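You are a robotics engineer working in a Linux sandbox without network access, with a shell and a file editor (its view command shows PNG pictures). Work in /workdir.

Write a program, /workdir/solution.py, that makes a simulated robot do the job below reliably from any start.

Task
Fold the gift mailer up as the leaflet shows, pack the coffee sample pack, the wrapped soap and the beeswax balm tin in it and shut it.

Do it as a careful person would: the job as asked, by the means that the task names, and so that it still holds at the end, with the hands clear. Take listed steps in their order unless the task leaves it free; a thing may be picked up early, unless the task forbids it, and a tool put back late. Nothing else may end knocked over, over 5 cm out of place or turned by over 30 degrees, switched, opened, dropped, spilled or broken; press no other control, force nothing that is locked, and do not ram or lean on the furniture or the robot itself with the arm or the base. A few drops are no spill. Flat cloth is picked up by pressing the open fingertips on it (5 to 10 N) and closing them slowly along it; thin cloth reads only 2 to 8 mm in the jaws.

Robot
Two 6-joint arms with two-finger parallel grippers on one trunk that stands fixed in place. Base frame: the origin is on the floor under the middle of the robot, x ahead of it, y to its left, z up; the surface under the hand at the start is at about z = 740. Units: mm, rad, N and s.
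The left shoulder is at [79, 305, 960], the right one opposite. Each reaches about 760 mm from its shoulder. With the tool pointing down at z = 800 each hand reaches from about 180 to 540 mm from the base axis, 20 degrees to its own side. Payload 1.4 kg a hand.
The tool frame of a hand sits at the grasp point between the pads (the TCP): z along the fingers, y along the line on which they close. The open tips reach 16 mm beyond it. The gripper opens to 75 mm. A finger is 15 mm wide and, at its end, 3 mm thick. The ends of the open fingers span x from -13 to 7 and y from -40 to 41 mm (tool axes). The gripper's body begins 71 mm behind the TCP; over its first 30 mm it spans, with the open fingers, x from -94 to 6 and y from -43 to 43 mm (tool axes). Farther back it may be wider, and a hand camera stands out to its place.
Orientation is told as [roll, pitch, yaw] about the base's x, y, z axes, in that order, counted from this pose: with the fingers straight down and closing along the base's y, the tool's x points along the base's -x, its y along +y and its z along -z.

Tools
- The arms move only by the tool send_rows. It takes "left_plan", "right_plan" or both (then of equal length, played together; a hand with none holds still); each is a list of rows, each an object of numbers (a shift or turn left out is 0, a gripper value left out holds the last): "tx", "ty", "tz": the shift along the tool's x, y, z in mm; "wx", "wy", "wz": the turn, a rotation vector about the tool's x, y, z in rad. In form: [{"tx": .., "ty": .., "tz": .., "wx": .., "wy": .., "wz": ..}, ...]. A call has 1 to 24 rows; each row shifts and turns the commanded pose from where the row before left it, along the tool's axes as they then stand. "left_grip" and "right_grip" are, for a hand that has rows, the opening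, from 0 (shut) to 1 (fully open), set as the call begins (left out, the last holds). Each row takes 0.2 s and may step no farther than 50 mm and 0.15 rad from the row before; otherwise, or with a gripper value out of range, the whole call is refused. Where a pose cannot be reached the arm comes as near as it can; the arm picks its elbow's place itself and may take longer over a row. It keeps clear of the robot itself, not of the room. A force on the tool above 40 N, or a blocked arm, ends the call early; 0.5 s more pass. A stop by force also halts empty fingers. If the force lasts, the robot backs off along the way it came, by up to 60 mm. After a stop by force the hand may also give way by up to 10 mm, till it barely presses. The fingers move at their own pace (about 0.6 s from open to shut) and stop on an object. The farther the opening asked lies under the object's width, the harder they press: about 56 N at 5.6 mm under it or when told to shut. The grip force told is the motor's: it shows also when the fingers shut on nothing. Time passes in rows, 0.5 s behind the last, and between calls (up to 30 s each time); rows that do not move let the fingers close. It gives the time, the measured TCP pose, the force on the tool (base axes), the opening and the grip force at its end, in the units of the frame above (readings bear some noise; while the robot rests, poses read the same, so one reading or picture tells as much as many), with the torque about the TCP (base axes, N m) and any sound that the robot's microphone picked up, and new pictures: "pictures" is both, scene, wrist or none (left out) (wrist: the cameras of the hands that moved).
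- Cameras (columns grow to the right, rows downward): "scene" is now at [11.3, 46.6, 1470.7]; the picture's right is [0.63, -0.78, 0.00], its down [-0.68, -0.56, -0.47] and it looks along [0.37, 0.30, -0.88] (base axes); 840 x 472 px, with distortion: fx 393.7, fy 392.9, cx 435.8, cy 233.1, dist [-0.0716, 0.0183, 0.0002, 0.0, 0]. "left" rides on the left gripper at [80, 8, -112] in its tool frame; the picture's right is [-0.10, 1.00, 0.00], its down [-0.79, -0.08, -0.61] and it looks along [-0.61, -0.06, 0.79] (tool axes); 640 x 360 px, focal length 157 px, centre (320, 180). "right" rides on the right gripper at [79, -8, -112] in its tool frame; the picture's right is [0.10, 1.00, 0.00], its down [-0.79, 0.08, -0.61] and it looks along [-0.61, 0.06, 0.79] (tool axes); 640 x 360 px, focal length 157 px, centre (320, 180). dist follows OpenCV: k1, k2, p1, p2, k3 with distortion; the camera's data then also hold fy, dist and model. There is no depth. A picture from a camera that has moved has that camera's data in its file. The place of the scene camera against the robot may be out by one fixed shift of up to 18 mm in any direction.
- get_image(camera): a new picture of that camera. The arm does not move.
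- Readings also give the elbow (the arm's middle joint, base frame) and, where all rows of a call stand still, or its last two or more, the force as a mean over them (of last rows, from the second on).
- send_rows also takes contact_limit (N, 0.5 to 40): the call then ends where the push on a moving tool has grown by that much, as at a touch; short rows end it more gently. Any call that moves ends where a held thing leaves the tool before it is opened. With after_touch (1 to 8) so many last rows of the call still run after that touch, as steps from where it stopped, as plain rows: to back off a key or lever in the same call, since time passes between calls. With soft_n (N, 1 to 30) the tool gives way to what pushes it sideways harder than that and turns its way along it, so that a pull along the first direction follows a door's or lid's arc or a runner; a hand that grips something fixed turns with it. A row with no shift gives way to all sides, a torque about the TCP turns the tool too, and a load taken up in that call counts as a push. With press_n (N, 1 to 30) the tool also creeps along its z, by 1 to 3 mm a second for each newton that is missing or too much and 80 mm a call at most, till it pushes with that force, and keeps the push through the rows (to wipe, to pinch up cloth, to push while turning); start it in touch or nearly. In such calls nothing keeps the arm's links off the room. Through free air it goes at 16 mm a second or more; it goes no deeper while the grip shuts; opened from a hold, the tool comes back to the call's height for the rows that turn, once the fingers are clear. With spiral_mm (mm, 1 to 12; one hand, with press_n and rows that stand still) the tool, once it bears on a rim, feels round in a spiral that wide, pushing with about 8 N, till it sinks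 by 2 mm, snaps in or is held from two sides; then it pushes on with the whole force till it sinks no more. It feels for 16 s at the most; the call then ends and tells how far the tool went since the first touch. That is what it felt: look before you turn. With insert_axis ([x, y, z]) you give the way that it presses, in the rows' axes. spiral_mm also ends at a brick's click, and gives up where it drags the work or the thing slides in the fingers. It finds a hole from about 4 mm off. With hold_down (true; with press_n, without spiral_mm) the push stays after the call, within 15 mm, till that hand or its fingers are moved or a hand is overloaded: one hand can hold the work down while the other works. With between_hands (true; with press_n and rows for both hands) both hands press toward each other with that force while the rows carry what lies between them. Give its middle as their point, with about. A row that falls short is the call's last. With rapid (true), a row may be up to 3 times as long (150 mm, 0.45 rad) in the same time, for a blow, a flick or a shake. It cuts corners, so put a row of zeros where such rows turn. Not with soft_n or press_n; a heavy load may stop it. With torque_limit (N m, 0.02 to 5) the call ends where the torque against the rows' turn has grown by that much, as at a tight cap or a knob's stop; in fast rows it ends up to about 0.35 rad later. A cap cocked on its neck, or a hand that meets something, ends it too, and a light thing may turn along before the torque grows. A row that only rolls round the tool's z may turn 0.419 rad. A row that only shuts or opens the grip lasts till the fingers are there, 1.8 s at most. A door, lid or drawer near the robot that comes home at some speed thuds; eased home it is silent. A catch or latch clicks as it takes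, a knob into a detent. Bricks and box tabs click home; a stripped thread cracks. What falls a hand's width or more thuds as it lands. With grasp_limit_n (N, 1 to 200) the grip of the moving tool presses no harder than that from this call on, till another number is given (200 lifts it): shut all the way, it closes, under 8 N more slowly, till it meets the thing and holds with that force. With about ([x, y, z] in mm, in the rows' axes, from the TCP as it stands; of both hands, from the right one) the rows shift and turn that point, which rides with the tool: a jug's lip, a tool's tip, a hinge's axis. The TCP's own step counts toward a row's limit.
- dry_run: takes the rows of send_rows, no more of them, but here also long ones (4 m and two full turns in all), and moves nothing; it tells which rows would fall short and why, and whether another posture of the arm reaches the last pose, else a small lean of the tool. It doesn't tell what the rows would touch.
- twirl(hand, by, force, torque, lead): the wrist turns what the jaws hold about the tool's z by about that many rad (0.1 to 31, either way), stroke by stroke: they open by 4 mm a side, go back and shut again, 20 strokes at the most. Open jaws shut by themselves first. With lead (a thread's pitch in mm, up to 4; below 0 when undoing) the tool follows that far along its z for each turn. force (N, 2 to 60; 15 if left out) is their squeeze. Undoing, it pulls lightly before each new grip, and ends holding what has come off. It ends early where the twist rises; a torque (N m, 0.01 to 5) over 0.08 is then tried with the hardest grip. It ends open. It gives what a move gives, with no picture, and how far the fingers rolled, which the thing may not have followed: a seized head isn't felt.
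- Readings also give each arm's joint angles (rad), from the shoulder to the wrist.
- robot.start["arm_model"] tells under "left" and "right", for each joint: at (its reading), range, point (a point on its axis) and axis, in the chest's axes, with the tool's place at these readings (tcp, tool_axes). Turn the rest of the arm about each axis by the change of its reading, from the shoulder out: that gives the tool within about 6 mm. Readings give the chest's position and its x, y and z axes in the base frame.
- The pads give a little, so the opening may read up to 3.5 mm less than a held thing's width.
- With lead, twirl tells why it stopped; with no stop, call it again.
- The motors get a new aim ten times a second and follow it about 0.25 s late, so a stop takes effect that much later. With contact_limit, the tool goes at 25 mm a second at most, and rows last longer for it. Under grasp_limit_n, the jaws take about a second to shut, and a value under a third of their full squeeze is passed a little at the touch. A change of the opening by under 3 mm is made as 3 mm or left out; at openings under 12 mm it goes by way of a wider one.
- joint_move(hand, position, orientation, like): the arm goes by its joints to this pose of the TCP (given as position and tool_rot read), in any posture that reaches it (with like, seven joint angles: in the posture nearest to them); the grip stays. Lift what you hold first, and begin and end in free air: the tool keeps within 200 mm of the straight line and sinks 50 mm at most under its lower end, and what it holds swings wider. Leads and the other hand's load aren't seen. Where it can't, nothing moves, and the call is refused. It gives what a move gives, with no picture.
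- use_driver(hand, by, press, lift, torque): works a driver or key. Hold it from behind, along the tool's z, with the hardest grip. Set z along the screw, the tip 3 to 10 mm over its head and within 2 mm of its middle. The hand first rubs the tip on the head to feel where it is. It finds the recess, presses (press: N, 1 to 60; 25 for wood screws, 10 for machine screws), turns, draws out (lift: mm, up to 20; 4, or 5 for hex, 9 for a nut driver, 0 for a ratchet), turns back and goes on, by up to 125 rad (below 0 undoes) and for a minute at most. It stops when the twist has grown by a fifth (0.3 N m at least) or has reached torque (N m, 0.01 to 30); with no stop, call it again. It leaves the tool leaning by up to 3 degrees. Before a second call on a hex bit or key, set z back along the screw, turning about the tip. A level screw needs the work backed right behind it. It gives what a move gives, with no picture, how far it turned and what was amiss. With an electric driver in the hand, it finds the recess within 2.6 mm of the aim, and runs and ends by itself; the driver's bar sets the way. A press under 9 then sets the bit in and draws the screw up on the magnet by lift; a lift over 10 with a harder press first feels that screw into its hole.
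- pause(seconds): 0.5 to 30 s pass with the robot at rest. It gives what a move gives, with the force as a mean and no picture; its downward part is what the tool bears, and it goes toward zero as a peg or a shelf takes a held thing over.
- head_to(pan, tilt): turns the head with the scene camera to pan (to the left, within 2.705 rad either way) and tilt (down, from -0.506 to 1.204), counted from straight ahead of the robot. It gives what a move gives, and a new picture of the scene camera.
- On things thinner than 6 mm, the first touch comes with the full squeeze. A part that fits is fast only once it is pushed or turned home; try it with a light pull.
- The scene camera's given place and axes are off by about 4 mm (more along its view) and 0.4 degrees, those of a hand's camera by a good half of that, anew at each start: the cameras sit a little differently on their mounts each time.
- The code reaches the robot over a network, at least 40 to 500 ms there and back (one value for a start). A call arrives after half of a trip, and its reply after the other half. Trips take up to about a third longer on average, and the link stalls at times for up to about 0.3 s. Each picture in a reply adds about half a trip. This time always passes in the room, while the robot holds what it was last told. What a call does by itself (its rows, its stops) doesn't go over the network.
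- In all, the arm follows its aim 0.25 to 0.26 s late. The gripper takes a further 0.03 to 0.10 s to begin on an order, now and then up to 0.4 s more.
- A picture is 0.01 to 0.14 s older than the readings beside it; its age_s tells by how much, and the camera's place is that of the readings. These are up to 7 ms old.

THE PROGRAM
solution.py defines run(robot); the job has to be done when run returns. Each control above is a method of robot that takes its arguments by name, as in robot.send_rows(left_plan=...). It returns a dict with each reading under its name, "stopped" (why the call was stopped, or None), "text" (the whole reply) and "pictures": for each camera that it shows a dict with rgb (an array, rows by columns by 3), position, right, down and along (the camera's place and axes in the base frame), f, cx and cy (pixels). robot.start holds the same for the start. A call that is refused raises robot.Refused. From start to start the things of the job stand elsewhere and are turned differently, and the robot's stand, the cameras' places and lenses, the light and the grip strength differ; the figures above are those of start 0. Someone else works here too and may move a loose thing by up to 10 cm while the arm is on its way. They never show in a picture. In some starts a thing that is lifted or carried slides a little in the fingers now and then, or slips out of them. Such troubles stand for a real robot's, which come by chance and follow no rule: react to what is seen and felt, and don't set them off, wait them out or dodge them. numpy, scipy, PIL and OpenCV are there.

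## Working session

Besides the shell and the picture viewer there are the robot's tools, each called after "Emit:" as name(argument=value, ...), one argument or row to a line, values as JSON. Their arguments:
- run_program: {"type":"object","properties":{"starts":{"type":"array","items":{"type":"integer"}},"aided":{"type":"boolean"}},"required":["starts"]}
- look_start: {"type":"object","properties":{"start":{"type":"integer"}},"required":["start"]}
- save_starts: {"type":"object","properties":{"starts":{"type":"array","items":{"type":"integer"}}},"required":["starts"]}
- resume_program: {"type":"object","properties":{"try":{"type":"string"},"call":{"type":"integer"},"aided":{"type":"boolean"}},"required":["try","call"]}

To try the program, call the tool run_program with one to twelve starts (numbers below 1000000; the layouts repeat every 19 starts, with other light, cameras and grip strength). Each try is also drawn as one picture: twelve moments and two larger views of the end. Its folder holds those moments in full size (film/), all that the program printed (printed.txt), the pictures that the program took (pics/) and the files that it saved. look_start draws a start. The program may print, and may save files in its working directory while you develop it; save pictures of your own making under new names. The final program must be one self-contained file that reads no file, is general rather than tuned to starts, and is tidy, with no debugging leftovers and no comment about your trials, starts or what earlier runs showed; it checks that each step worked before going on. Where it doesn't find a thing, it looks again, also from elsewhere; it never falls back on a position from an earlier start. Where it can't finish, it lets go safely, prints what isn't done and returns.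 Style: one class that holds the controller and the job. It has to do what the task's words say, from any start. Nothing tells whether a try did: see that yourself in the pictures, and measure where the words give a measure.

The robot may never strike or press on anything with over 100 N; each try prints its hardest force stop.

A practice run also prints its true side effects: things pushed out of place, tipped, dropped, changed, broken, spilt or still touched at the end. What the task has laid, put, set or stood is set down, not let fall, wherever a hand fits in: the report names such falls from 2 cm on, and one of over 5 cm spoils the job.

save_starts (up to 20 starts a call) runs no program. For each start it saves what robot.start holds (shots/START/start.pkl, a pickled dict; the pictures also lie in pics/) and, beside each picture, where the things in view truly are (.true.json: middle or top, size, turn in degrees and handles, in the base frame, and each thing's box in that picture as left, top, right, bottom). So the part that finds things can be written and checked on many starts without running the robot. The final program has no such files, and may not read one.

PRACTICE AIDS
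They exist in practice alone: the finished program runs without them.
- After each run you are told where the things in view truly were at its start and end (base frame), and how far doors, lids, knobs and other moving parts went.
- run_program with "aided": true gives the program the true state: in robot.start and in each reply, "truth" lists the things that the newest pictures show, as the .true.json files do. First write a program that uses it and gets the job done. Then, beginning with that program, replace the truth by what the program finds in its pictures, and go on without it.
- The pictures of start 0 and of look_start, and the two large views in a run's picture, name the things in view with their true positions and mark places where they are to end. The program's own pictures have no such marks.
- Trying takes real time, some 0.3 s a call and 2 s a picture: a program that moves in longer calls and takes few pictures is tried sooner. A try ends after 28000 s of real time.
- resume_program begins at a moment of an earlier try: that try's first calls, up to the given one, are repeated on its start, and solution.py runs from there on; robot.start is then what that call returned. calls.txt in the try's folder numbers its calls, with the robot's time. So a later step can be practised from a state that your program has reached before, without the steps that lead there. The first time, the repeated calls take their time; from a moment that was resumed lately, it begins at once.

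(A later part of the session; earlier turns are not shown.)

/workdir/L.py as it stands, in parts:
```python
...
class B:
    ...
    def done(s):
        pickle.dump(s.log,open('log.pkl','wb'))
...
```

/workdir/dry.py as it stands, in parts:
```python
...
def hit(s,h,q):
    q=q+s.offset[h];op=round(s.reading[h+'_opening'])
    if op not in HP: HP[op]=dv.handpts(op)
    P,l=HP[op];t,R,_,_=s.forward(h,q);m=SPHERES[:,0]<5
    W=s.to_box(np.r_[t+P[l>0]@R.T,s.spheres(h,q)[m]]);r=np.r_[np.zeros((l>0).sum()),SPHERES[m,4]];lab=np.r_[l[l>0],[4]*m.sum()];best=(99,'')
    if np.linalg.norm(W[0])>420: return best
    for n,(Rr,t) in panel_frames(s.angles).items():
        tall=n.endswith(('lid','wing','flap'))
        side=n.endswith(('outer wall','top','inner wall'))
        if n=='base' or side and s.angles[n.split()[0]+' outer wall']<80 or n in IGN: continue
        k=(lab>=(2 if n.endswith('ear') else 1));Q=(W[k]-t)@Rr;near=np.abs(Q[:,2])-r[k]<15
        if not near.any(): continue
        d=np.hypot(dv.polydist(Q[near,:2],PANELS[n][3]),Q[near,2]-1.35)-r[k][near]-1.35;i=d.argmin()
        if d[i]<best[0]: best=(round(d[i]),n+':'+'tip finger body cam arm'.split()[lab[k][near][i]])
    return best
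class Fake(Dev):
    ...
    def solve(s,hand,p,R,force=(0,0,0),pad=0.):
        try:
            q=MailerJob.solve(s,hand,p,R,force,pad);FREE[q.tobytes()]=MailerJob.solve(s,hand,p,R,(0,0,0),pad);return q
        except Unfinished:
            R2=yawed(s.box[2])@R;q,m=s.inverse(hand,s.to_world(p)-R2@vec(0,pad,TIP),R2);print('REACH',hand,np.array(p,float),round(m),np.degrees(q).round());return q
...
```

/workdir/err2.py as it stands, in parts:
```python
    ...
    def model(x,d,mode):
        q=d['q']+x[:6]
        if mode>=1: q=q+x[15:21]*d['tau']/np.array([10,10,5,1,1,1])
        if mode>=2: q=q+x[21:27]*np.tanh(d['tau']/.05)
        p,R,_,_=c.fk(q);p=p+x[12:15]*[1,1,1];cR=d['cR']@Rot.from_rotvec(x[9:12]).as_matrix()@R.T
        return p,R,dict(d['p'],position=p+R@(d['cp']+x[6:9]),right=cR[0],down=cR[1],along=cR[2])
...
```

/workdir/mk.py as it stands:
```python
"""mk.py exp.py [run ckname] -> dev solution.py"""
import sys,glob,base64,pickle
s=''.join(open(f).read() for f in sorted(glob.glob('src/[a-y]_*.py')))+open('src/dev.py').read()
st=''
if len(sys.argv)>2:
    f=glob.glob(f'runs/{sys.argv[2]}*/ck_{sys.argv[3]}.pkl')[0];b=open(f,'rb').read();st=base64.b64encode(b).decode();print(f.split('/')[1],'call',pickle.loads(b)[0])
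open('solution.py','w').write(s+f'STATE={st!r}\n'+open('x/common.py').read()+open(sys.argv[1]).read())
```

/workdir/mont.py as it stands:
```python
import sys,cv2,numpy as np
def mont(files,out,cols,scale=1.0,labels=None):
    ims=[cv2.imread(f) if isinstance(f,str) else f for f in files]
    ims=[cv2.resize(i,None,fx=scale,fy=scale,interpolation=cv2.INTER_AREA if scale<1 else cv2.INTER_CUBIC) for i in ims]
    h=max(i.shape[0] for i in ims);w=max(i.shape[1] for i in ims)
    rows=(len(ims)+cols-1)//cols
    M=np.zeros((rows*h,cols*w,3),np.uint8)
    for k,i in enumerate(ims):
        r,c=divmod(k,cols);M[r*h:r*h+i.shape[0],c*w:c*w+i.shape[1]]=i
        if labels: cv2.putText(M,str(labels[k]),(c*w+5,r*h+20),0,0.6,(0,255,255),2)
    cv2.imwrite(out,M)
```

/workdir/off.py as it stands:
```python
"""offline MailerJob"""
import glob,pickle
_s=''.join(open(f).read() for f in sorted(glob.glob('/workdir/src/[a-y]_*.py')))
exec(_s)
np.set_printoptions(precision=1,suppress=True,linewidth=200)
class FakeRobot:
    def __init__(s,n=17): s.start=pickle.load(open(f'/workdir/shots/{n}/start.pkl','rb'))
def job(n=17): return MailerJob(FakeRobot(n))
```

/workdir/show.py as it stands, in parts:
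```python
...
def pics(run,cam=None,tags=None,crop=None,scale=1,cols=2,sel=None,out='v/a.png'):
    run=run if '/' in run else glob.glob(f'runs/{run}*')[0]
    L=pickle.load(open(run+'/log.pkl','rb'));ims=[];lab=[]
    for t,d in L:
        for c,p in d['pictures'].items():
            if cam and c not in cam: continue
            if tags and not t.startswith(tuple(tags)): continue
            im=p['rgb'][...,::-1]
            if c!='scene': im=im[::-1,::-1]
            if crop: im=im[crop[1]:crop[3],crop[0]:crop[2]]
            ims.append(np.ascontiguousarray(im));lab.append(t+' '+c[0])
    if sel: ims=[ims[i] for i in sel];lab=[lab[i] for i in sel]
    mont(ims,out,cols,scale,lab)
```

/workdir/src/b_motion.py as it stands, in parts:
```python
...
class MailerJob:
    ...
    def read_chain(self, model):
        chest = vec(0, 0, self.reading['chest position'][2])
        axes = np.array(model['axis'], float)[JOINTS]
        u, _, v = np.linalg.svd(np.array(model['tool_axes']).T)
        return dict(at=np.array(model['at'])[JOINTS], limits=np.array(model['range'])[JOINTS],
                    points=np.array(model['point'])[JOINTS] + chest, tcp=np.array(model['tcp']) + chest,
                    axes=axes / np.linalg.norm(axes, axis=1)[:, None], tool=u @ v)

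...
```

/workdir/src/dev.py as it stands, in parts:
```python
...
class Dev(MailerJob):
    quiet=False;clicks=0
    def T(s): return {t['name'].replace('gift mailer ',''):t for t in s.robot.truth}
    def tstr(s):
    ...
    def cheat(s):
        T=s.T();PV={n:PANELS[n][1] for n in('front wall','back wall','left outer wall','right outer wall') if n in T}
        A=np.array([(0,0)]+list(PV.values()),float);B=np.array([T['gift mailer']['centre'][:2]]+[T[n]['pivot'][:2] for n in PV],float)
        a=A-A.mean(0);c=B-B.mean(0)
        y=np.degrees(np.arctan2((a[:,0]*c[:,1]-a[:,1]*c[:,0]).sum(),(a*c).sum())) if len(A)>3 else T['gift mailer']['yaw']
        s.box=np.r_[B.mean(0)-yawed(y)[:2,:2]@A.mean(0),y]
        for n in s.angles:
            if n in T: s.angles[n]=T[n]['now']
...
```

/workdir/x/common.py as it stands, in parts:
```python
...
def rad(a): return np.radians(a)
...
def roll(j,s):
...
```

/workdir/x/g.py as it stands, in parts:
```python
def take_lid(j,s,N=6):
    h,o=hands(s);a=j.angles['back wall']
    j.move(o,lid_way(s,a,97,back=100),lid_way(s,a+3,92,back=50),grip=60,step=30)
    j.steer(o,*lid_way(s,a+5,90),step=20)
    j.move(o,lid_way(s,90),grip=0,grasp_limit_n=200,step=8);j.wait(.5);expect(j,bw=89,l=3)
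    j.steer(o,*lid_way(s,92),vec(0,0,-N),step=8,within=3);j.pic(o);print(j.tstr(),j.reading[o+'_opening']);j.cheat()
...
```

View /workdir/v/a.png

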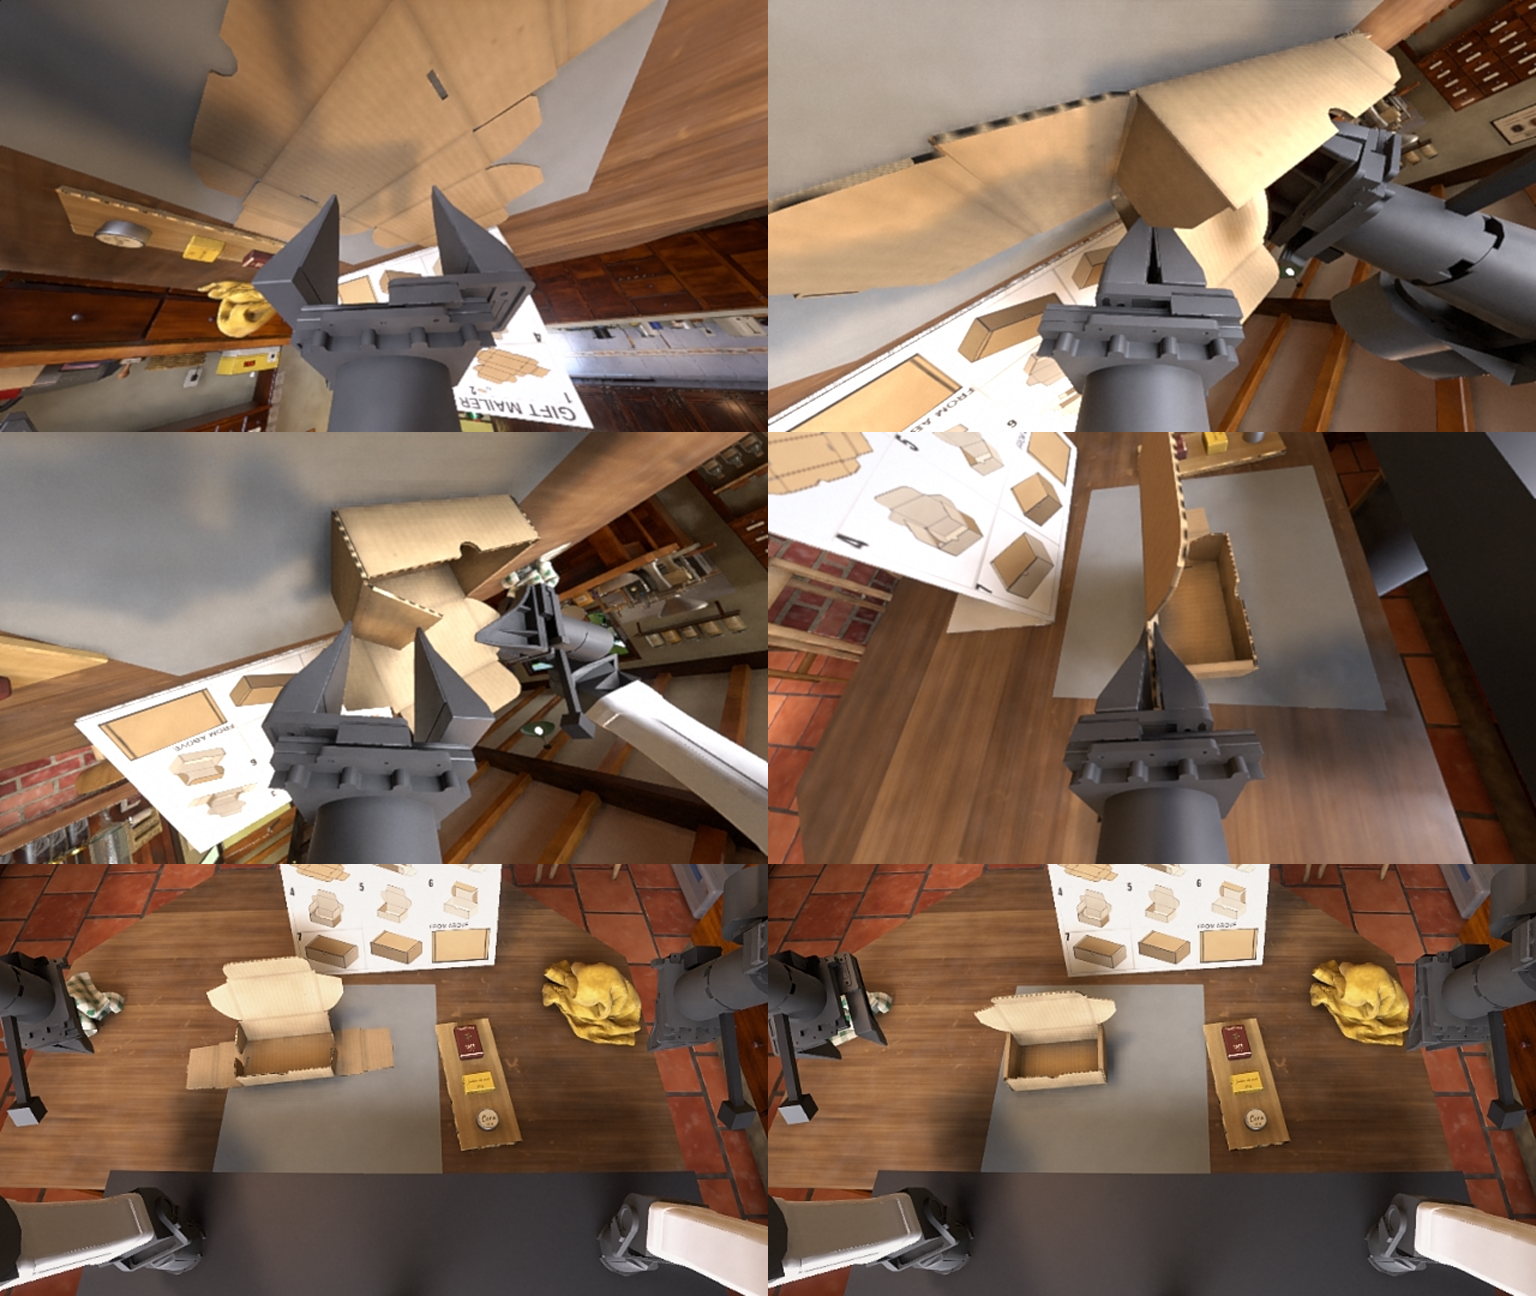

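```bash
cd /workdir && mkdir -p old && cp -r src x old/ && cp mk.py dry.py old/ && cat > src/a_head.py <<'E'
"""Folds the gift mailer, packs the three goods and shuts the lid. Units: mm, N, s and, unless told, degrees."""
import cv2
import numpy as np
from scipy.spatial.transform import Rotation

HANDS = ('left', 'right')
JOINTS = [0, 1, 3, 4, 5, 6]                          # the readings' third joint is a dummy
STIFFNESS = np.array([80., 80, 80, 10, 10, 10])      # N m per rad
PLATFORM = (155, 880)                                # x and z of the front edge of the robot's own platform
TABLE = 740.
CARD = 2.7
TIP = 16.
X, Y, UP = np.eye(3)

# The blank, in its own frame: x to the right, y towards the lid, z up from the table.
# name: (parent, point on the crease, crease axis, outline)
EAR = [(85.3, 100), (105, 98.5), (130.3, 83.2), (130.3, 55.8), (126, 51.8), (85.3, 51.8)]
WING = [(77.5, 105), (88, 107), (97, 112.5), (106, 122.5), (114, 133.5), (122, 146), (122, 174.8), (77.5, 190.7)]
PANELS = {
    'base': (None, (0, 0), (1, 0), [(-88.2, -49), (88.2, -49), (88.2, 49), (-88.2, 49)]),
    'front wall': ('base', (0, -49), (-1, 0), [(85.3, -49), (85.3, -101.7), (10.3, -101.7), (7.2, -94.5), (0, -91.5),
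                                               (-7.2, -94.5), (-10.3, -101.7), (-85.3, -101.7), (-85.3, -49)]),
    'back wall': ('base', (0, 49), (1, 0), [(85.3, 49), (85.3, 101.9), (-85.3, 101.9), (-85.3, 49)]),
    'lid': ('back wall', (0, 101.9), (1, 0), [(78, 101.9), (78, 196.8), (-78, 196.8), (-78, 101.9)]),
    'tuck flap': ('lid', (0, 196.8), (1, 0), [(73, 196.8), (73, 227), (70, 235), (63, 241), (54, 243.7), (-54, 243.7),
                                              (-63, 241), (-70, 235), (-73, 227), (-73, 196.8)]),
    **{f'{side} {name}': (parent.format(side), (s * x, 0), (0, -s), [(s * u, v) for u, v in outline])
       for side, s in (('left', -1), ('right', 1)) for name, parent, x, outline in (
           ('front ear', 'front wall', 85, [(u, -v) for u, v in EAR]),
           ('back ear', 'back wall', 85, EAR),
           ('lid wing', 'lid', 77.5, WING),
           ('outer wall', 'base', 88.2, [(88.2, -49.8), (141.4, -49.8), (141.4, 49.8), (88.2, 49.8)]),
           ('wall top', '{} outer wall', 141.4, [(141.4, -45.8), (148.1, -45.5), (148.1, 45.5), (141.4, 45.8)]),
           ('inner wall', '{} wall top', 148.1, [(148.1, -45.5), (200, -43.2), (200, 43.2), (148.1, 45.5)]))}}
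CREASES = list(PANELS)[1:]

# What is estimated from the pictures, with the spread that it has at first.
UNKNOWNS = {
    'box': [10, 10, 4],                              # x, y and yaw of the mailer's base
    'table': [2],                                    # how far the table's top lies above TABLE
    'left': [1.8] * 6, 'right': [1.8] * 6,           # true joint angles less their readings
    'scene camera': [9, 9, 9, .4, .4, .4],           # shift and turn of each camera, in its own axes
    'left camera': [1.3, 1.3, 2, .2, .2, .2], 'right camera': [1.3, 1.3, 2, .2, .2, .2],
    **{name: [.3] for name in CREASES}}
ENDS = np.cumsum([len(spreads) for spreads in UNKNOWNS.values()])
SLOT = {name: slice(end - len(UNKNOWNS[name]), end) for name, end in zip(UNKNOWNS, ENDS)}

# Spheres (link, x, y, z, radius) round the arm in its neutral posture, from the TCP.
NEUTRAL = np.array([0, 0, np.pi / 2, np.pi / 2, np.pi / 2, 0])
SPHERES = np.array([
    [5, -91, 0, 123, 8], [5, -42, -1, 122, 4], [5, 44, 0, 156, 34], [5, 12, 47, 2, 6], [5, 21, 47, 27, 3],
    [5, -1, 59, 59, 7], [5, 59, 67, 59, 3], [5, 88, 57, 57, 9], [5, -1, 30, 94, 2], [5, 93, 15, 96, 5],
    [5, 10, -36, -18, 7], [5, -9, -33, 9, 5], [5, 9, -65, 61, 4], [5, 37, -47, 50, 5], [5, 86, -59, 60, 9],
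    [5, 6, -40, 88, 2], [5, 89, -23, 74, 8], [4, 85, -1, 164, 30], [3, 115, -1, 161, 32], [3, 113, -1, 183, 33],
    [3, 53, -1, 224, 48], [2, 57, 23, 247, 26], [2, 41, -1, 236, 45], [2, -14, -6, 225, 28], [2, -64, 4, 234, 29],
    [2, -153, -3, 240, 26]], float)
# Corners, in tool axes, of the +y finger when it is shut and of the gripper's body.
FINGER = np.array([(x, y, z) for z, back, thick in ((16, -5, 3), (-34, -49, 18), (-50, -94, 24), (-71, -94, 28))
                   for x in (7, back) for y in (0, thick)], float)
BODY = np.array([(x, y, z) for x in (7, -94) for y in (-50, 50) for z in (-71, -150)], float)


def vec(*v):
    return np.array(v, float)


def unit(v):
    return v / np.maximum(np.linalg.norm(v, axis=-1, keepdims=True), 1e-9)


def sin(degrees):
    return np.sin(np.radians(degrees))


def cos(degrees):
    return np.cos(np.radians(degrees))


def rotation(axis, angle):
    """Rotation matrix about a unit axis, by an angle in rad."""
    k = np.array([[0, -axis[2], axis[1]], [axis[2], 0, -axis[0]], [-axis[1], axis[0], 0]])
    return np.eye(3) + np.sin(angle) * k + (1 - np.cos(angle)) * k @ k


def turned(axis, degrees):
    return rotation(axis, np.radians(degrees))


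def rotvec(matrix):
    return Rotation.from_matrix(matrix).as_rotvec()


def attitude(camera, lean_x=0., lean_y=0.):
    """Axes of a tool that points down, its camera towards that bearing, its top leaning so along x and y."""
    lean = Rotation.from_rotvec(np.radians([-lean_y, lean_x, 0])).as_matrix()
    return lean @ turned(UP, camera) @ np.diag([1., -1, -1])


def panel_frames(angles):
    """Rotation and shift that take each panel from the flat blank to where these crease angles put it."""
    frames = {'base': (np.eye(3), np.zeros(3))}
    for name in CREASES:
        parent, point, axis, _ = PANELS[name]
        turn, shift = frames[parent]
        pivot = vec(*point, CARD / 2)
        fold = turned(vec(*axis, 0), angles.get(name, 0.))
        frames[name] = turn @ fold, shift + turn @ (pivot - fold @ pivot)
    return frames


def project(camera, points):
    """Pixels and depths of points in the base frame."""
    local = (points - camera['place']) @ camera['axes'].T
    flat = local[..., :2] / np.maximum(local[..., 2:], 1)
    square = np.minimum((flat ** 2).sum(-1, keepdims=True), 3)
    k1, k2 = camera['dist'][:2]
    return flat * (1 + k1 * square + k2 * square ** 2) * camera['focal'] + camera['centre'], local[..., 2]


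def sampled(image, pixels):
    """The image's values at a two-dimensional array of pixels."""
    return cv2.remap(image, pixels.astype(np.float32), None, cv2.INTER_LINEAR, borderMode=cv2.BORDER_REPLICATE)


class Unfinished(Exception):
    """A step that could not be done."""


E
cat > src/b_kin.py <<'E'
class MailerJob:
    """Drives the arms and does the job. Poses are those of a fingertip, in the frame of the mailer's base."""

    def __init__(self, robot):
        self.robot = robot
        self.reading = robot.start
        self.chain = {hand: self.read_chain(robot.start['arm_model'][hand]) for hand in HANDS}
        for hand in HANDS:
            self.chain[hand]['neutral'] = self.forward(hand, NEUTRAL)
        self.mount = {hand: self.read_mount(hand) for hand in HANDS}
        self.aim = {hand: self.joints(hand) for hand in HANDS}  # commanded joint angles
        self.state = np.zeros(ENDS[-1])
        self.covariance = np.diag(np.concatenate(list(UNKNOWNS.values())) ** 2)
        self.random = np.random.default_rng(0)
        self.trace_blank()
        self.clicks = 0

    # ---- What is known

    def __getitem__(self, name):
        values = self.state[SLOT[name]]
        return values[0] if len(values) == 1 else values.copy()

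    def expect(self, name, value, spread):
        """Forgets what was known of an unknown and takes it to lie near this value."""
        self.state[SLOT[name]] = value
        self.covariance[SLOT[name]] = self.covariance[:, SLOT[name]] = 0
        self.doubt(name, spread)

    def doubt(self, name, spread):
        index = np.arange(len(self.state))[SLOT[name]]
        self.covariance[index, index] += np.square(spread)

    def frames(self):
        return panel_frames({name: self[name] for name in CREASES})

    def heading(self):
        return turned(UP, self['box'][2])

    def to_world(self, point):
        return vec(*self['box'][:2], TABLE + self['table']) + np.asarray(point, float) @ self.heading().T

    def to_box(self, point):
        return (np.asarray(point, float) - self.to_world((0, 0, 0))) @ self.heading()

    # ---- Kinematics

    def read_chain(self, model):
        chest = vec(0, 0, self.reading['chest position'][2])
        axes = np.array(model['axis'], float)[JOINTS]
        u, _, v = np.linalg.svd(np.array(model['tool_axes']).T)
        return dict(at=np.array(model['at'])[JOINTS], limits=np.array(model['range'])[JOINTS],
                    points=np.array(model['point'])[JOINTS] + chest, tcp=np.array(model['tcp']) + chest,
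                    axes=unit(axes), tool=u @ v)

    def read_mount(self, hand):
        """Place and axes of a hand's camera in its tool frame."""
        tcp, tool = self.forward(hand, self.joints(hand))[:2]
        picture = self.reading['pictures'][hand]
        return (picture['position'] - tcp) @ tool, np.array([picture[k] for k in ('right', 'down', 'along')]) @ tool

    def forward(self, hand, q):
        """TCP, tool axes, and a point on and the direction of every joint axis."""
        chain = self.chain[hand]
        turn, shift, points, axes = np.eye(3), np.zeros(3), [], []
        for point, axis, change in zip(chain['points'], chain['axes'], q - chain['at']):
            points.append(turn @ point + shift)
            axes.append(turn @ axis)
            step = rotation(axis, change)
            turn, shift = turn @ step, shift + turn @ (point - step @ point)
        return turn @ chain['tcp'] + shift, turn @ chain['tool'], np.array(points), np.array(axes)

    def inverse(self, hand, tcp, tool):
        """Joint angles for a pose, elbow up, and how many degrees are left to the nearest limit (below 0: too far)."""
        origin, _, points, axes = self.chain[hand]['neutral']
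        middle = vec(points[5, 0], points[0, 1], points[4, 2])          # where the last two axes meet
        wrist = tcp - tool @ ((origin - middle) * (-1, 1, -1)) - points[0]
        bearing = np.arctan2(wrist[1], wrist[0])
        back = rotation(UP, -bearing)
        wrist, tool = back @ wrist + points[0], back @ tool
        pitch, swing = np.arctan2(-tool[0, 2], -tool[2, 2]), np.arcsin(np.clip(tool[1, 2], -1, 1))
        spin = rotation(X, -swing) @ rotation(Y, -pitch) @ tool
        upper, fore, span, last = (complex(v[2], v[0]) for v in (
            points[2] - points[1], points[3] - points[2], wrist - points[1], middle - points[3]))
        span -= last * np.exp(1j * pitch)
        cosine = (abs(span) ** 2 - abs(upper) ** 2 - abs(fore) ** 2) / (2 * abs(upper) * abs(fore))
        elbow = np.arccos(np.clip(cosine, -1, 1)) - np.angle(fore / upper)
        shoulder = np.angle(span / (upper + fore * np.exp(1j * elbow)))
        q = NEUTRAL + vec(bearing * axes[0, 2], shoulder, elbow, pitch - shoulder - elbow, swing * axes[4, 0],
                          np.arctan2(-spin[0, 1], spin[1, 1]) * axes[5, 2])
        limits = self.chain[hand]['limits']
        return q, min(np.degrees(np.minimum(q - limits[:, 0], limits[:, 1] - q).min()), 200 * (.98 - cosine))

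    def joints(self, hand):
        """The joint angles as they read, from the finer reading of the tool's pose."""
        tool = Rotation.from_euler('xyz', self.reading[hand + '_tool_rot']).as_matrix() @ np.diag([-1., 1, -1])
        return self.inverse(hand, np.array(self.reading[hand + '_position']), tool)[0]

    def misreading(self, hand, q):
        """What has to be added to the joints' readings to get their true angles, in rad."""
        return np.radians(self[hand])

    def posture(self, hand):
        q = self.joints(hand)
        return q + self.misreading(hand, q)

    def spheres(self, hand, q):
        origin, _, points, axes = self.chain[hand]['neutral']
        turn, shift, centres = np.eye(3), np.zeros(3), np.zeros((len(SPHERES), 3))
        for link, (point, axis, change) in enumerate(zip(points, axes, q - NEUTRAL)):
            step = rotation(axis, change)
            turn, shift = turn @ step, shift + turn @ (point - step @ point)
            mine = SPHERES[:, 0] == link
            centres[mine] = (origin + SPHERES[mine, 1:4]) @ turn.T + shift
        return centres

    def arm_gap(self, left, right):
        distance = np.linalg.norm(self.spheres('left', left)[:, None] - self.spheres('right', right), axis=2)
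        return (distance - SPHERES[:, 4] - SPHERES[:, 4][:, None]).min()

    def platform_gap(self, hand, q):
        centres = self.spheres(hand, q)
        return (np.linalg.norm(np.maximum(centres[:, [0, 2]] - PLATFORM, 0), axis=1) - SPHERES[:, 4]).min()

E
cat > src/c_sight.py <<'E'
    # ---- Seeing the mailer

    def trace_blank(self):
        """Maps the panels of the flat blank and sets points along their outlines."""
        self.panel_map = np.full((1024, 1024), -1, np.int8)
        for index, (*_, outline) in enumerate(PANELS.values()):
            cv2.fillPoly(self.panel_map, [np.int32(np.round(np.array(outline) * 2 + 512))], index)
        names, rim = list(PANELS), []
        for index, (name, (parent, _, _, outline)) in enumerate(PANELS.items()):
            corners = np.array(outline, float)
            for a, b in zip(corners, np.roll(corners, -1, 0)):
                normal = unit((b - a)[::-1] * (1, -1))
                normal *= -np.sign(cv2.pointPolygonTest(np.float32(corners), tuple((a + b) / 2 + normal), True))
                count = int(np.linalg.norm(b - a) / 5 + .3)
                for point in a + np.outer(np.arange(count) + .5, b - a) / max(count, 1):
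                    beyond = self.panel_at(point + 1.2 * normal)
                    joined = beyond >= 0 and (names[beyond] == parent or PANELS[names[beyond]][0] == name)
                    rim.append((*point, *normal, index, beyond if joined else -1))
        self.rim = np.array(rim)
        self.carried = np.eye(len(names), dtype=bool)           # [panel, crease]: does the crease move the panel?
        for index, name in enumerate(names[1:], 1):
            self.carried[index] |= self.carried[names.index(PANELS[name][0])]

    def panel_at(self, points):
        cells = np.clip(np.round(points * 2 + 512), 0, 1023).astype(int)
        return self.panel_map[cells[..., 1], cells[..., 0]]

    def shoot(self, name):
        """Takes a picture and prepares it for fitting."""
        return self.develop(name, self.robot.get_image(camera=name)['pictures'][name])

    def develop(self, name, picture):
        shot = dict(name=name, rgb=picture['rgb'], place=np.array(picture['position'], float),
                    axes=np.array([picture[k] for k in ('right', 'down', 'along')], float),
                    focal=vec(picture['f'], picture.get('fy', picture['f'])), centre=vec(picture['cx'], picture['cy']),
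                    dist=picture.get('dist', (0, 0)))
        if name in HANDS:
            place, axes = self.mount[name]
            tool = shot['axes'].T @ axes
            shot['q'] = self.inverse(name, shot['place'] - tool @ place, tool)[0]
        logs = np.log(cv2.GaussianBlur(picture['rgb'].astype(np.float32), (0, 0), .7) + 10)
        shot['tones'] = logs @ np.float32([[.4, 1.3, 0], [.5, 0, 2], [.1, -1.3, -2]])   # brightness and two tints
        shot['slopes'] = [cv2.Sobel(shot['tones'], -1, *order, scale=1 / 8) for order in ((1, 0), (0, 1))]
        shot['hidden'] = self.arm_mask(self.corrected(shot))
        return shot

    def corrected(self, shot):
        """The picture with its camera where that is thought to be."""
        name, place, axes = shot['name'], shot['place'], shot['axes']
        if name in HANDS:
            tcp, tool = self.forward(name, shot['q'] + self.misreading(name, shot['q']))[:2]
            place, axes = tcp + tool @ self.mount[name][0], self.mount[name][1] @ tool.T
        shift, turn = self[name + ' camera'].reshape(2, 3)
        return dict(shot, place=place + shift @ axes, axes=Rotation.from_rotvec(np.radians(turn)).as_matrix().T @ axes)

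    def hand_parts(self, hand, q):
        """Corners of the two fingers and of the body of a gripper, in the base frame."""
        tcp, tool = self.forward(hand, q)[:2]
        finger = FINGER + Y * self.reading[hand + '_opening'] / 2
        return [tcp + part @ tool.T for part in (finger[:8], finger[4:], finger[:8] * (1, -1, 1),
                                                 finger[4:] * (1, -1, 1), BODY)]

    def arm_mask(self, camera):
        mask = np.zeros(camera['rgb'].shape[:2], np.uint8)
        for hand in HANDS:
            q = self.posture(hand)
            for part in self.hand_parts(hand, q):
                pixels, depth = project(camera, part)
                if (depth > 15).sum() > 2:
                    cv2.fillConvexPoly(mask, cv2.convexHull(np.int32(pixels[depth > 15])), 1)
            if hand != camera['name']:
                large = SPHERES[:, 4] > 20
                for pixel, depth, radius in zip(*project(camera, self.spheres(hand, q)[large]), SPHERES[large, 4]):
                    if depth > 60:
                        cv2.circle(mask, np.int32(pixel), int(1.3 * radius * camera['focal'][0] / depth), 1, -1)
        return cv2.dilate(mask, np.ones((7, 7), np.uint8))

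    def first_hit(self, eye, points, frames, spared):
        """How far behind each point the ray from the eye first meets a panel other than the spared one."""
        rays = points - eye
        nearest = np.full(len(points), np.inf)
        for index, (turn, shift) in enumerate(frames.values()):
            origin, ray = (eye - shift) @ turn, rays @ turn
            for face in (0, CARD):
                reach = (face - origin[2]) / (ray[:, 2] + 1e-9)
                hit = (self.panel_at(origin[:2] + reach[:, None] * ray[:, :2]) == index) & (reach > 0)
                nearest = np.where(hit & (spared != index), np.minimum(nearest, reach), nearest)
        return (nearest - 1) * np.linalg.norm(rays, axis=1)

    def edges(self, camera):
        """The points of the card's edges that this camera should see."""
        frames = self.frames()
        eye = self.to_box(camera['place'])
        panel, joined = self.rim[:, 4:].T.astype(int)
        turns, shifts = (np.array(part) for part in zip(*frames.values()))
        middle = np.einsum('nij,nj->ni', turns[panel, :, :2], self.rim[:, :2]) + shifts[panel]
        outward = np.einsum('nij,nj->ni', turns[panel, :, :2], self.rim[:, 2:4])
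        face = turns[panel, :, 2]
        middle += face * CARD / 2
        view = unit(eye - middle)
        side = np.sign((face * view).sum(1, keepdims=True))
        other = turns[joined, :, 2]
        bend = (face * other).sum(1)
        corner = (joined >= 0) & ((other * view).sum(1) * side[:, 0] > .1) & (bend > -.5)   # both faces show
        near = middle + side * np.where(corner[:, None], (face + other) / np.maximum(1 + bend, .5)[:, None], face) * CARD / 2
        far = middle - side * face * CARD / 2
        cut = (joined < 0) & ((outward * view).sum(1) > .1)                                  # the cut edge shows
        kept = ~corner | ((bend < .85) & (panel < joined))
        points, face_points = np.r_[near[kept], far[cut]], np.r_[near[kept], near[cut]]
        outward, face, view, panel = (np.r_[a[kept], a[cut]] for a in (outward, face, view, panel))
        inner = np.r_[(corner | cut)[kept], np.zeros(cut.sum(), bool)]
        along = np.cross(face, outward)
        across = unit(np.cross(along, view))
        across *= np.sign((across * outward).sum(1, keepdims=True))
        behind = self.first_hit(eye, points + 3 * across, frames, panel)
        seen = (self.first_hit(eye, points, frames, panel) > -2) & (inner | (behind > 4))
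        world, ahead, beside, on_face = (self.to_world(p) for p in (points, points + along, points + across, face_points - 4 * outward))
        pixels, depth = project(camera, world)
        tangent = project(camera, ahead)[0] - pixels
        normal = unit(tangent[:, ::-1] * (1, -1))
        normal *= np.sign(((project(camera, beside)[0] - pixels) * normal).sum(1, keepdims=True))
        height, width = camera['hidden'].shape
        cells = np.clip(np.round(pixels), 0, (width - 1, height - 1)).astype(int)
        seen &= (depth > 30) & (pixels > 4).all(1) & (pixels < (width - 5, height - 5)).all(1)
        seen &= camera['hidden'][cells[:, 1], cells[:, 0]] == 0
        weight = np.clip(np.linalg.norm(tangent, axis=1) * 5 / 4, 0, 1) * np.where(inner | np.isfinite(behind), .6, 1)
        inset = ((project(camera, on_face)[0] - pixels) * normal).sum(1)
        return dict(points=world[seen], pixels=pixels[seen], normal=normal[seen], panel=panel[seen],
                    weight=weight[seen], inset=inset[seen], outer=(~inner & np.isinf(behind))[seen])

    def edge_slopes(self, camera, edges):
        """How many pixels each point moves across its edge for a unit change of each unknown."""
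        points, name = edges['points'], camera['name']
        pull = np.stack([((project(camera, points + step / 2)[0] - project(camera, points - step / 2)[0])
                          * edges['normal']).sum(1) for step in np.eye(3)], 1)
        twist = np.cross(points, pull)

        def about(axes, pivots):
            return np.radians(twist @ axes.T - pull @ np.cross(axes, pivots).T)

        slopes = np.zeros((len(points), len(self.state)))
        slopes[:, SLOT['box']] = np.c_[pull[:, :2], about(UP[None], self.to_world((0, 0, 0)))]
        slopes[:, SLOT['table']] = pull[:, 2:]
        slopes[:, SLOT[name + ' camera']] = -np.c_[pull @ camera['axes'].T, about(camera['axes'], camera['place'])]
        if name in HANDS:
            _, _, pivots, axes = self.forward(name, camera['q'] + self.misreading(name, camera['q']))
            slopes[:, SLOT[name]] = -about(axes, pivots)
        frames = self.frames()
        axes = np.array([frames[crease][0] @ vec(*PANELS[crease][2], 0) for crease in CREASES]) @ self.heading().T
        pivots = self.to_world([frames[c][0] @ vec(*PANELS[c][1], CARD / 2) + frames[c][1] for c in CREASES])
        slopes[:, -len(CREASES):] = about(axes, pivots) * self.carried[edges['panel'], 1:]
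        return slopes

    def cardness(self, tones):
        """Near 1 for the colours of kraft card, near 0 for others."""
        warm, yellow = tones[..., 1], tones[..., 2]
        share = yellow / np.maximum(warm, .1)
        return (np.clip((warm - .25) / .2, 0, 1) * np.clip((2.2 - warm) / .4, 0, 1)
                * np.clip((share - .55) / .15, 0, 1) * np.clip((1.35 - share) / .15, 0, 1))

    def evidence(self, camera, edges, offsets):
        """For each point and offset across its edge, how much the picture looks like the card's edge there (0 to 1)."""
        normal = edges['normal'][:, None]
        line = edges['pixels'][:, None] + offsets[:, None] * normal
        du, dv = (sampled(slope, line) for slope in camera['slopes'])
        across = np.linalg.norm(du * normal[..., :1] + dv * normal[..., 1:], axis=2)
        along = np.linalg.norm(du * normal[..., 1:] - dv * normal[..., :1], axis=2)
        strength = np.maximum(across - .7 * along - .008, 0)
        inside = sampled(camera['tones'], line + np.minimum(edges['inset'], -1.5)[:, None, None] * normal)
        crest = across / (cv2.dilate(across, np.ones((1, 9), np.uint8)) + 1e-6)
        return strength / (strength + .03) * crest ** 2 * self.cardness(inside)

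    def fit(self, shots):
        """Moves the estimate so that the card's edges lie on those in the pictures. Tells the share that does."""
        prior = self.state.copy()
        spreads, basis = np.linalg.eigh(self.covariance)
        root = basis * np.sqrt(np.maximum(spreads, 0))
        change = np.zeros(len(prior))                           # in units of the spread
        for reach, blur in ((45, 3), (16, 1.5), (4, .7), (2.5, .5), (2, .5)):
            offsets = np.arange(-reach, reach + .1, .5)
            slopes, evidence, weight = [], [], []
            for camera in map(self.corrected, shots):
                edges = self.edges(camera)
                if len(edges['weight']) > 5:
                    slopes.append(self.edge_slopes(camera, edges) @ root)
                    evidence.append(self.evidence(camera, edges, offsets))
                    weight.append(edges['weight'])
            if not slopes:
                return 0
            slopes, evidence, weight = (np.concatenate(part) for part in (slopes, evidence, weight))
            if reach > 5:
                change = change + self.likeliest(slopes, evidence, weight, change, blur)
            else:
                change, information = self.nearest(slopes, evidence, weight, change, offsets, blur)
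            self.state = prior + root @ change
        self.covariance = root @ np.linalg.inv(information) @ root.T
        return np.average(evidence.max(1) > .3, weights=weight)

    def likeliest(self, slopes, evidence, weight, change, blur):
        """Searches widely, by drawing guesses and narrowing in on the best of them."""
        kernel = np.exp(-(np.arange(-12, 13) / 2 / blur) ** 2 / 2)
        padded = np.pad(evidence, ((0, 0), (13, 13)))
        table = np.max([k * padded[:, i:i + evidence.shape[1] + 2] for i, k in enumerate(kernel)], 0)
        _, sizes, basis = np.linalg.svd(slopes / np.sqrt(len(slopes)), full_matrices=False)
        basis = basis[sizes > .3 * blur]
        if not len(basis):
            return 0
        moves, start = np.float32(2 * basis @ slopes.T), basis @ change
        rows = np.arange(len(table)) * table.shape[1]
        guesses = 1.3 * self.random.normal(size=(3000, len(basis))) - start
        guesses[0] = 0
        for _ in range(7):
            cells = np.clip(np.float32(guesses) @ moves + table.shape[1] / 2, 0, table.shape[1] - 1).astype(int)
            score = .5 * table.ravel()[cells + rows] @ weight - ((guesses + start) ** 2).sum(1) / 2
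            best = guesses[np.argsort(-score)[:40]]
            picks = best[self.random.integers(40, size=(3, 700))]
            guesses = np.r_[best, picks[0] + .5 * (picks[1] - picks[2])]
        return best[0] @ basis

    def nearest(self, slopes, evidence, weight, change, offsets, blur):
        """Least squares on the edge that lies nearest to each point."""
        peak = (evidence * np.exp(-(offsets / offsets[-1]) ** 2)).argmax(1)
        window = evidence ** 2 * (np.abs(offsets - offsets[peak, None]) < 1.1)
        target = window @ offsets / (window.sum(1) + 1e-9)
        weight = weight * evidence[np.arange(len(peak)), peak] * .25
        step = np.zeros(len(change))
        for _ in range(4):
            trust = weight / (1 + ((target - slopes @ step) / (2 * blur)) ** 2)
            information = slopes.T @ (slopes * trust[:, None]) + np.eye(len(change))
            step = np.linalg.solve(information, slopes.T @ (trust * target) - change)
        return change + step, information

E
rm src/b_motion.py
cat > tk.py <<'E'
"""tracker test helpers"""
from off import *
import time
from mont import mont
OFF17={'left':[.43,-1.3,1.55,-1.1,1.88,1.2],'right':[-.18,.16,.74,-.93,.42,1.48]}
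def short(n): return ''.join(w[0] for w in n.split())
def truth(d,ang):
    T={t['name'].replace('gift mailer ',''):t for t in d.get('truth',[])}
    for n in CREASES:
        if n in T: ang[n]=T[n]['now']
    if 'gift mailer' not in T: return None
    PV={n:PANELS[n][1] for n in('front wall','back wall','left outer wall','right outer wall') if n in T}
    A=np.array([(0,0)]+list(PV.values()),float);B=np.array([T['gift mailer']['centre'][:2]]+[T[n]['pivot'][:2] for n in PV],float)
    a=A-A.mean(0);c=B-B.mean(0)
    y=np.degrees(np.arctan2((a[:,0]*c[:,1]-a[:,1]*c[:,0]).sum(),(a*c).sum())) if len(A)>3 else T['gift mailer']['yaw']
    return np.r_[B.mean(0)-turned(UP,y)[:2,:2]@A.mean(0),y,T['gift mailer']['tilt']]
def draw(j,shot,k=2,crop=True):
    cam=j.corrected(shot);e=j.edges(cam);im=cv2.resize(shot['rgb'][...,::-1],None,fx=k,fy=k,interpolation=cv2.INTER_CUBIC)
    if len(e['weight']):
        ev=j.evidence(cam,e,np.arange(-1.5,1.6,.5)).max(1)
        for p,v in zip(e['pixels'],ev): cv2.circle(im,np.int32(np.round(((p+.5)*k-.5)*8)),8,(0,255,0) if v>.3 else (0,0,255),-1,cv2.LINE_AA,3)
    for c in cv2.findContours(cv2.resize(shot['hidden'],None,fx=k,fy=k),1,2)[0]: cv2.polylines(im,[c],True,(255,200,0),1)
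    if crop and shot['name']=='scene':
        c=(project(cam,j.to_world((0,40,30)))[0]*k).astype(int);c=np.clip(c,(160*k,90*k),(im.shape[1]-160*k,im.shape[0]-90*k))
        im=cv2.resize(im[c[1]-90*k:c[1]+90*k,c[0]-160*k:c[0]+160*k],None,fx=2,fy=2)
    return im
def log(r): return pickle.load(open(glob.glob(f'/workdir/runs/{r}*/log.pkl')[0],'rb'))
E
cat > t8.py <<'E'
from tk import *
ims=[]
for r,cam,i in(('004','left',3),('062','right',1),('066','right',2),('066','left',-1),('062','scene',-1),('066','scene',-1)):
    j=job();ang={};L=log(r);n=[k for k,(t,d) in enumerate(L) if cam in d['pictures']][i]
    for t,d in L[::-1]+L[:n+1]: b=truth(d,ang)
    j.reading=d if 'left_position' in d else j.reading;j.expect('box',b[:3],[.5,.5,.3])
    for c in ang: j.expect(c,ang[c],1)
    for h in HANDS: j.expect(h,OFF17[h],.7)
    t0=time.time();s=j.shoot=j.develop(cam,d['pictures'][cam]);q=j.fit([s]);print(r,cam,round(q,2),round(time.time()-t0,2),j[cam] - OFF17[cam] if cam in HANDS else j['scene camera'])
    ims.append(draw(j,s))
mont(ims,'v/a.png',2,.6)
E
python t8.py
```

```text
Traceback (most recent call last):
  File "/workdir/t8.py", line 6, in <module>
    j.reading=d if 'left_position' in d else j.reading;j.expect('box',b[:3],[.5,.5,.3])
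                                                                      ~^^^^
TypeError: 'NoneType' object is not subscriptable
```

View /workdir/v/a.png

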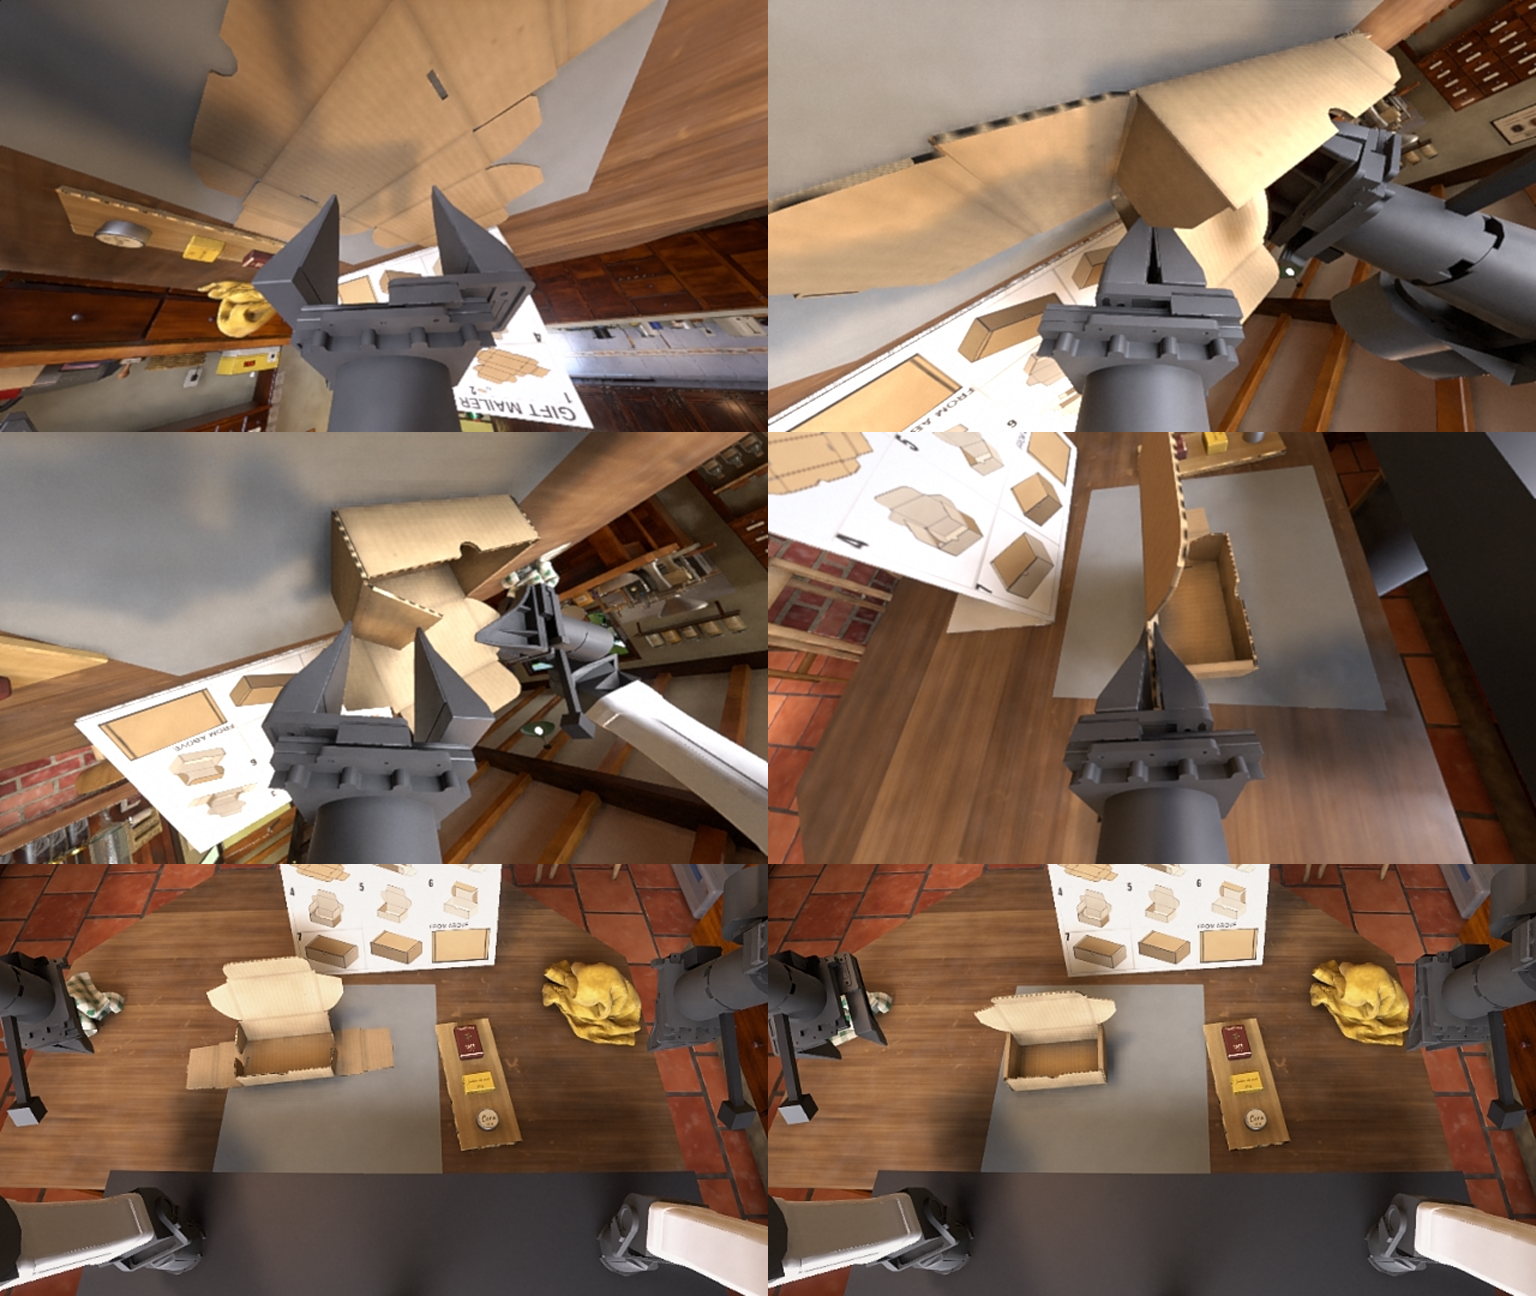

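```bash
cd /workdir && sed -i 's/b=truth(d,ang)$/b=truth(d,ang) if r!="004" else vec(367,133,-81)/' t8.py && python t8.py
```

```text
004 left 0.98 0.07 [ 0.3  0.1 -0.1 -0.1  0.3  0.2]
062 right 0.96 0.05 [-0.  -0.1 -0.2  0.3  0.1 -0.2]
066 right 0.99 0.06 [-0.1 -0.3  0.1 -0.  -0.2 -0.1]
066 left 0.99 0.06 [-0.2 -0.  -0.1 -0.  -0.3 -0.2]
062 scene 0.95 0.1 [ 2.8 -2.   1.2 -0.   0.   0. ]
066 scene 0.95 0.08 [ 3.2 -1.5  0.   0.   0.1 -0. ]
```

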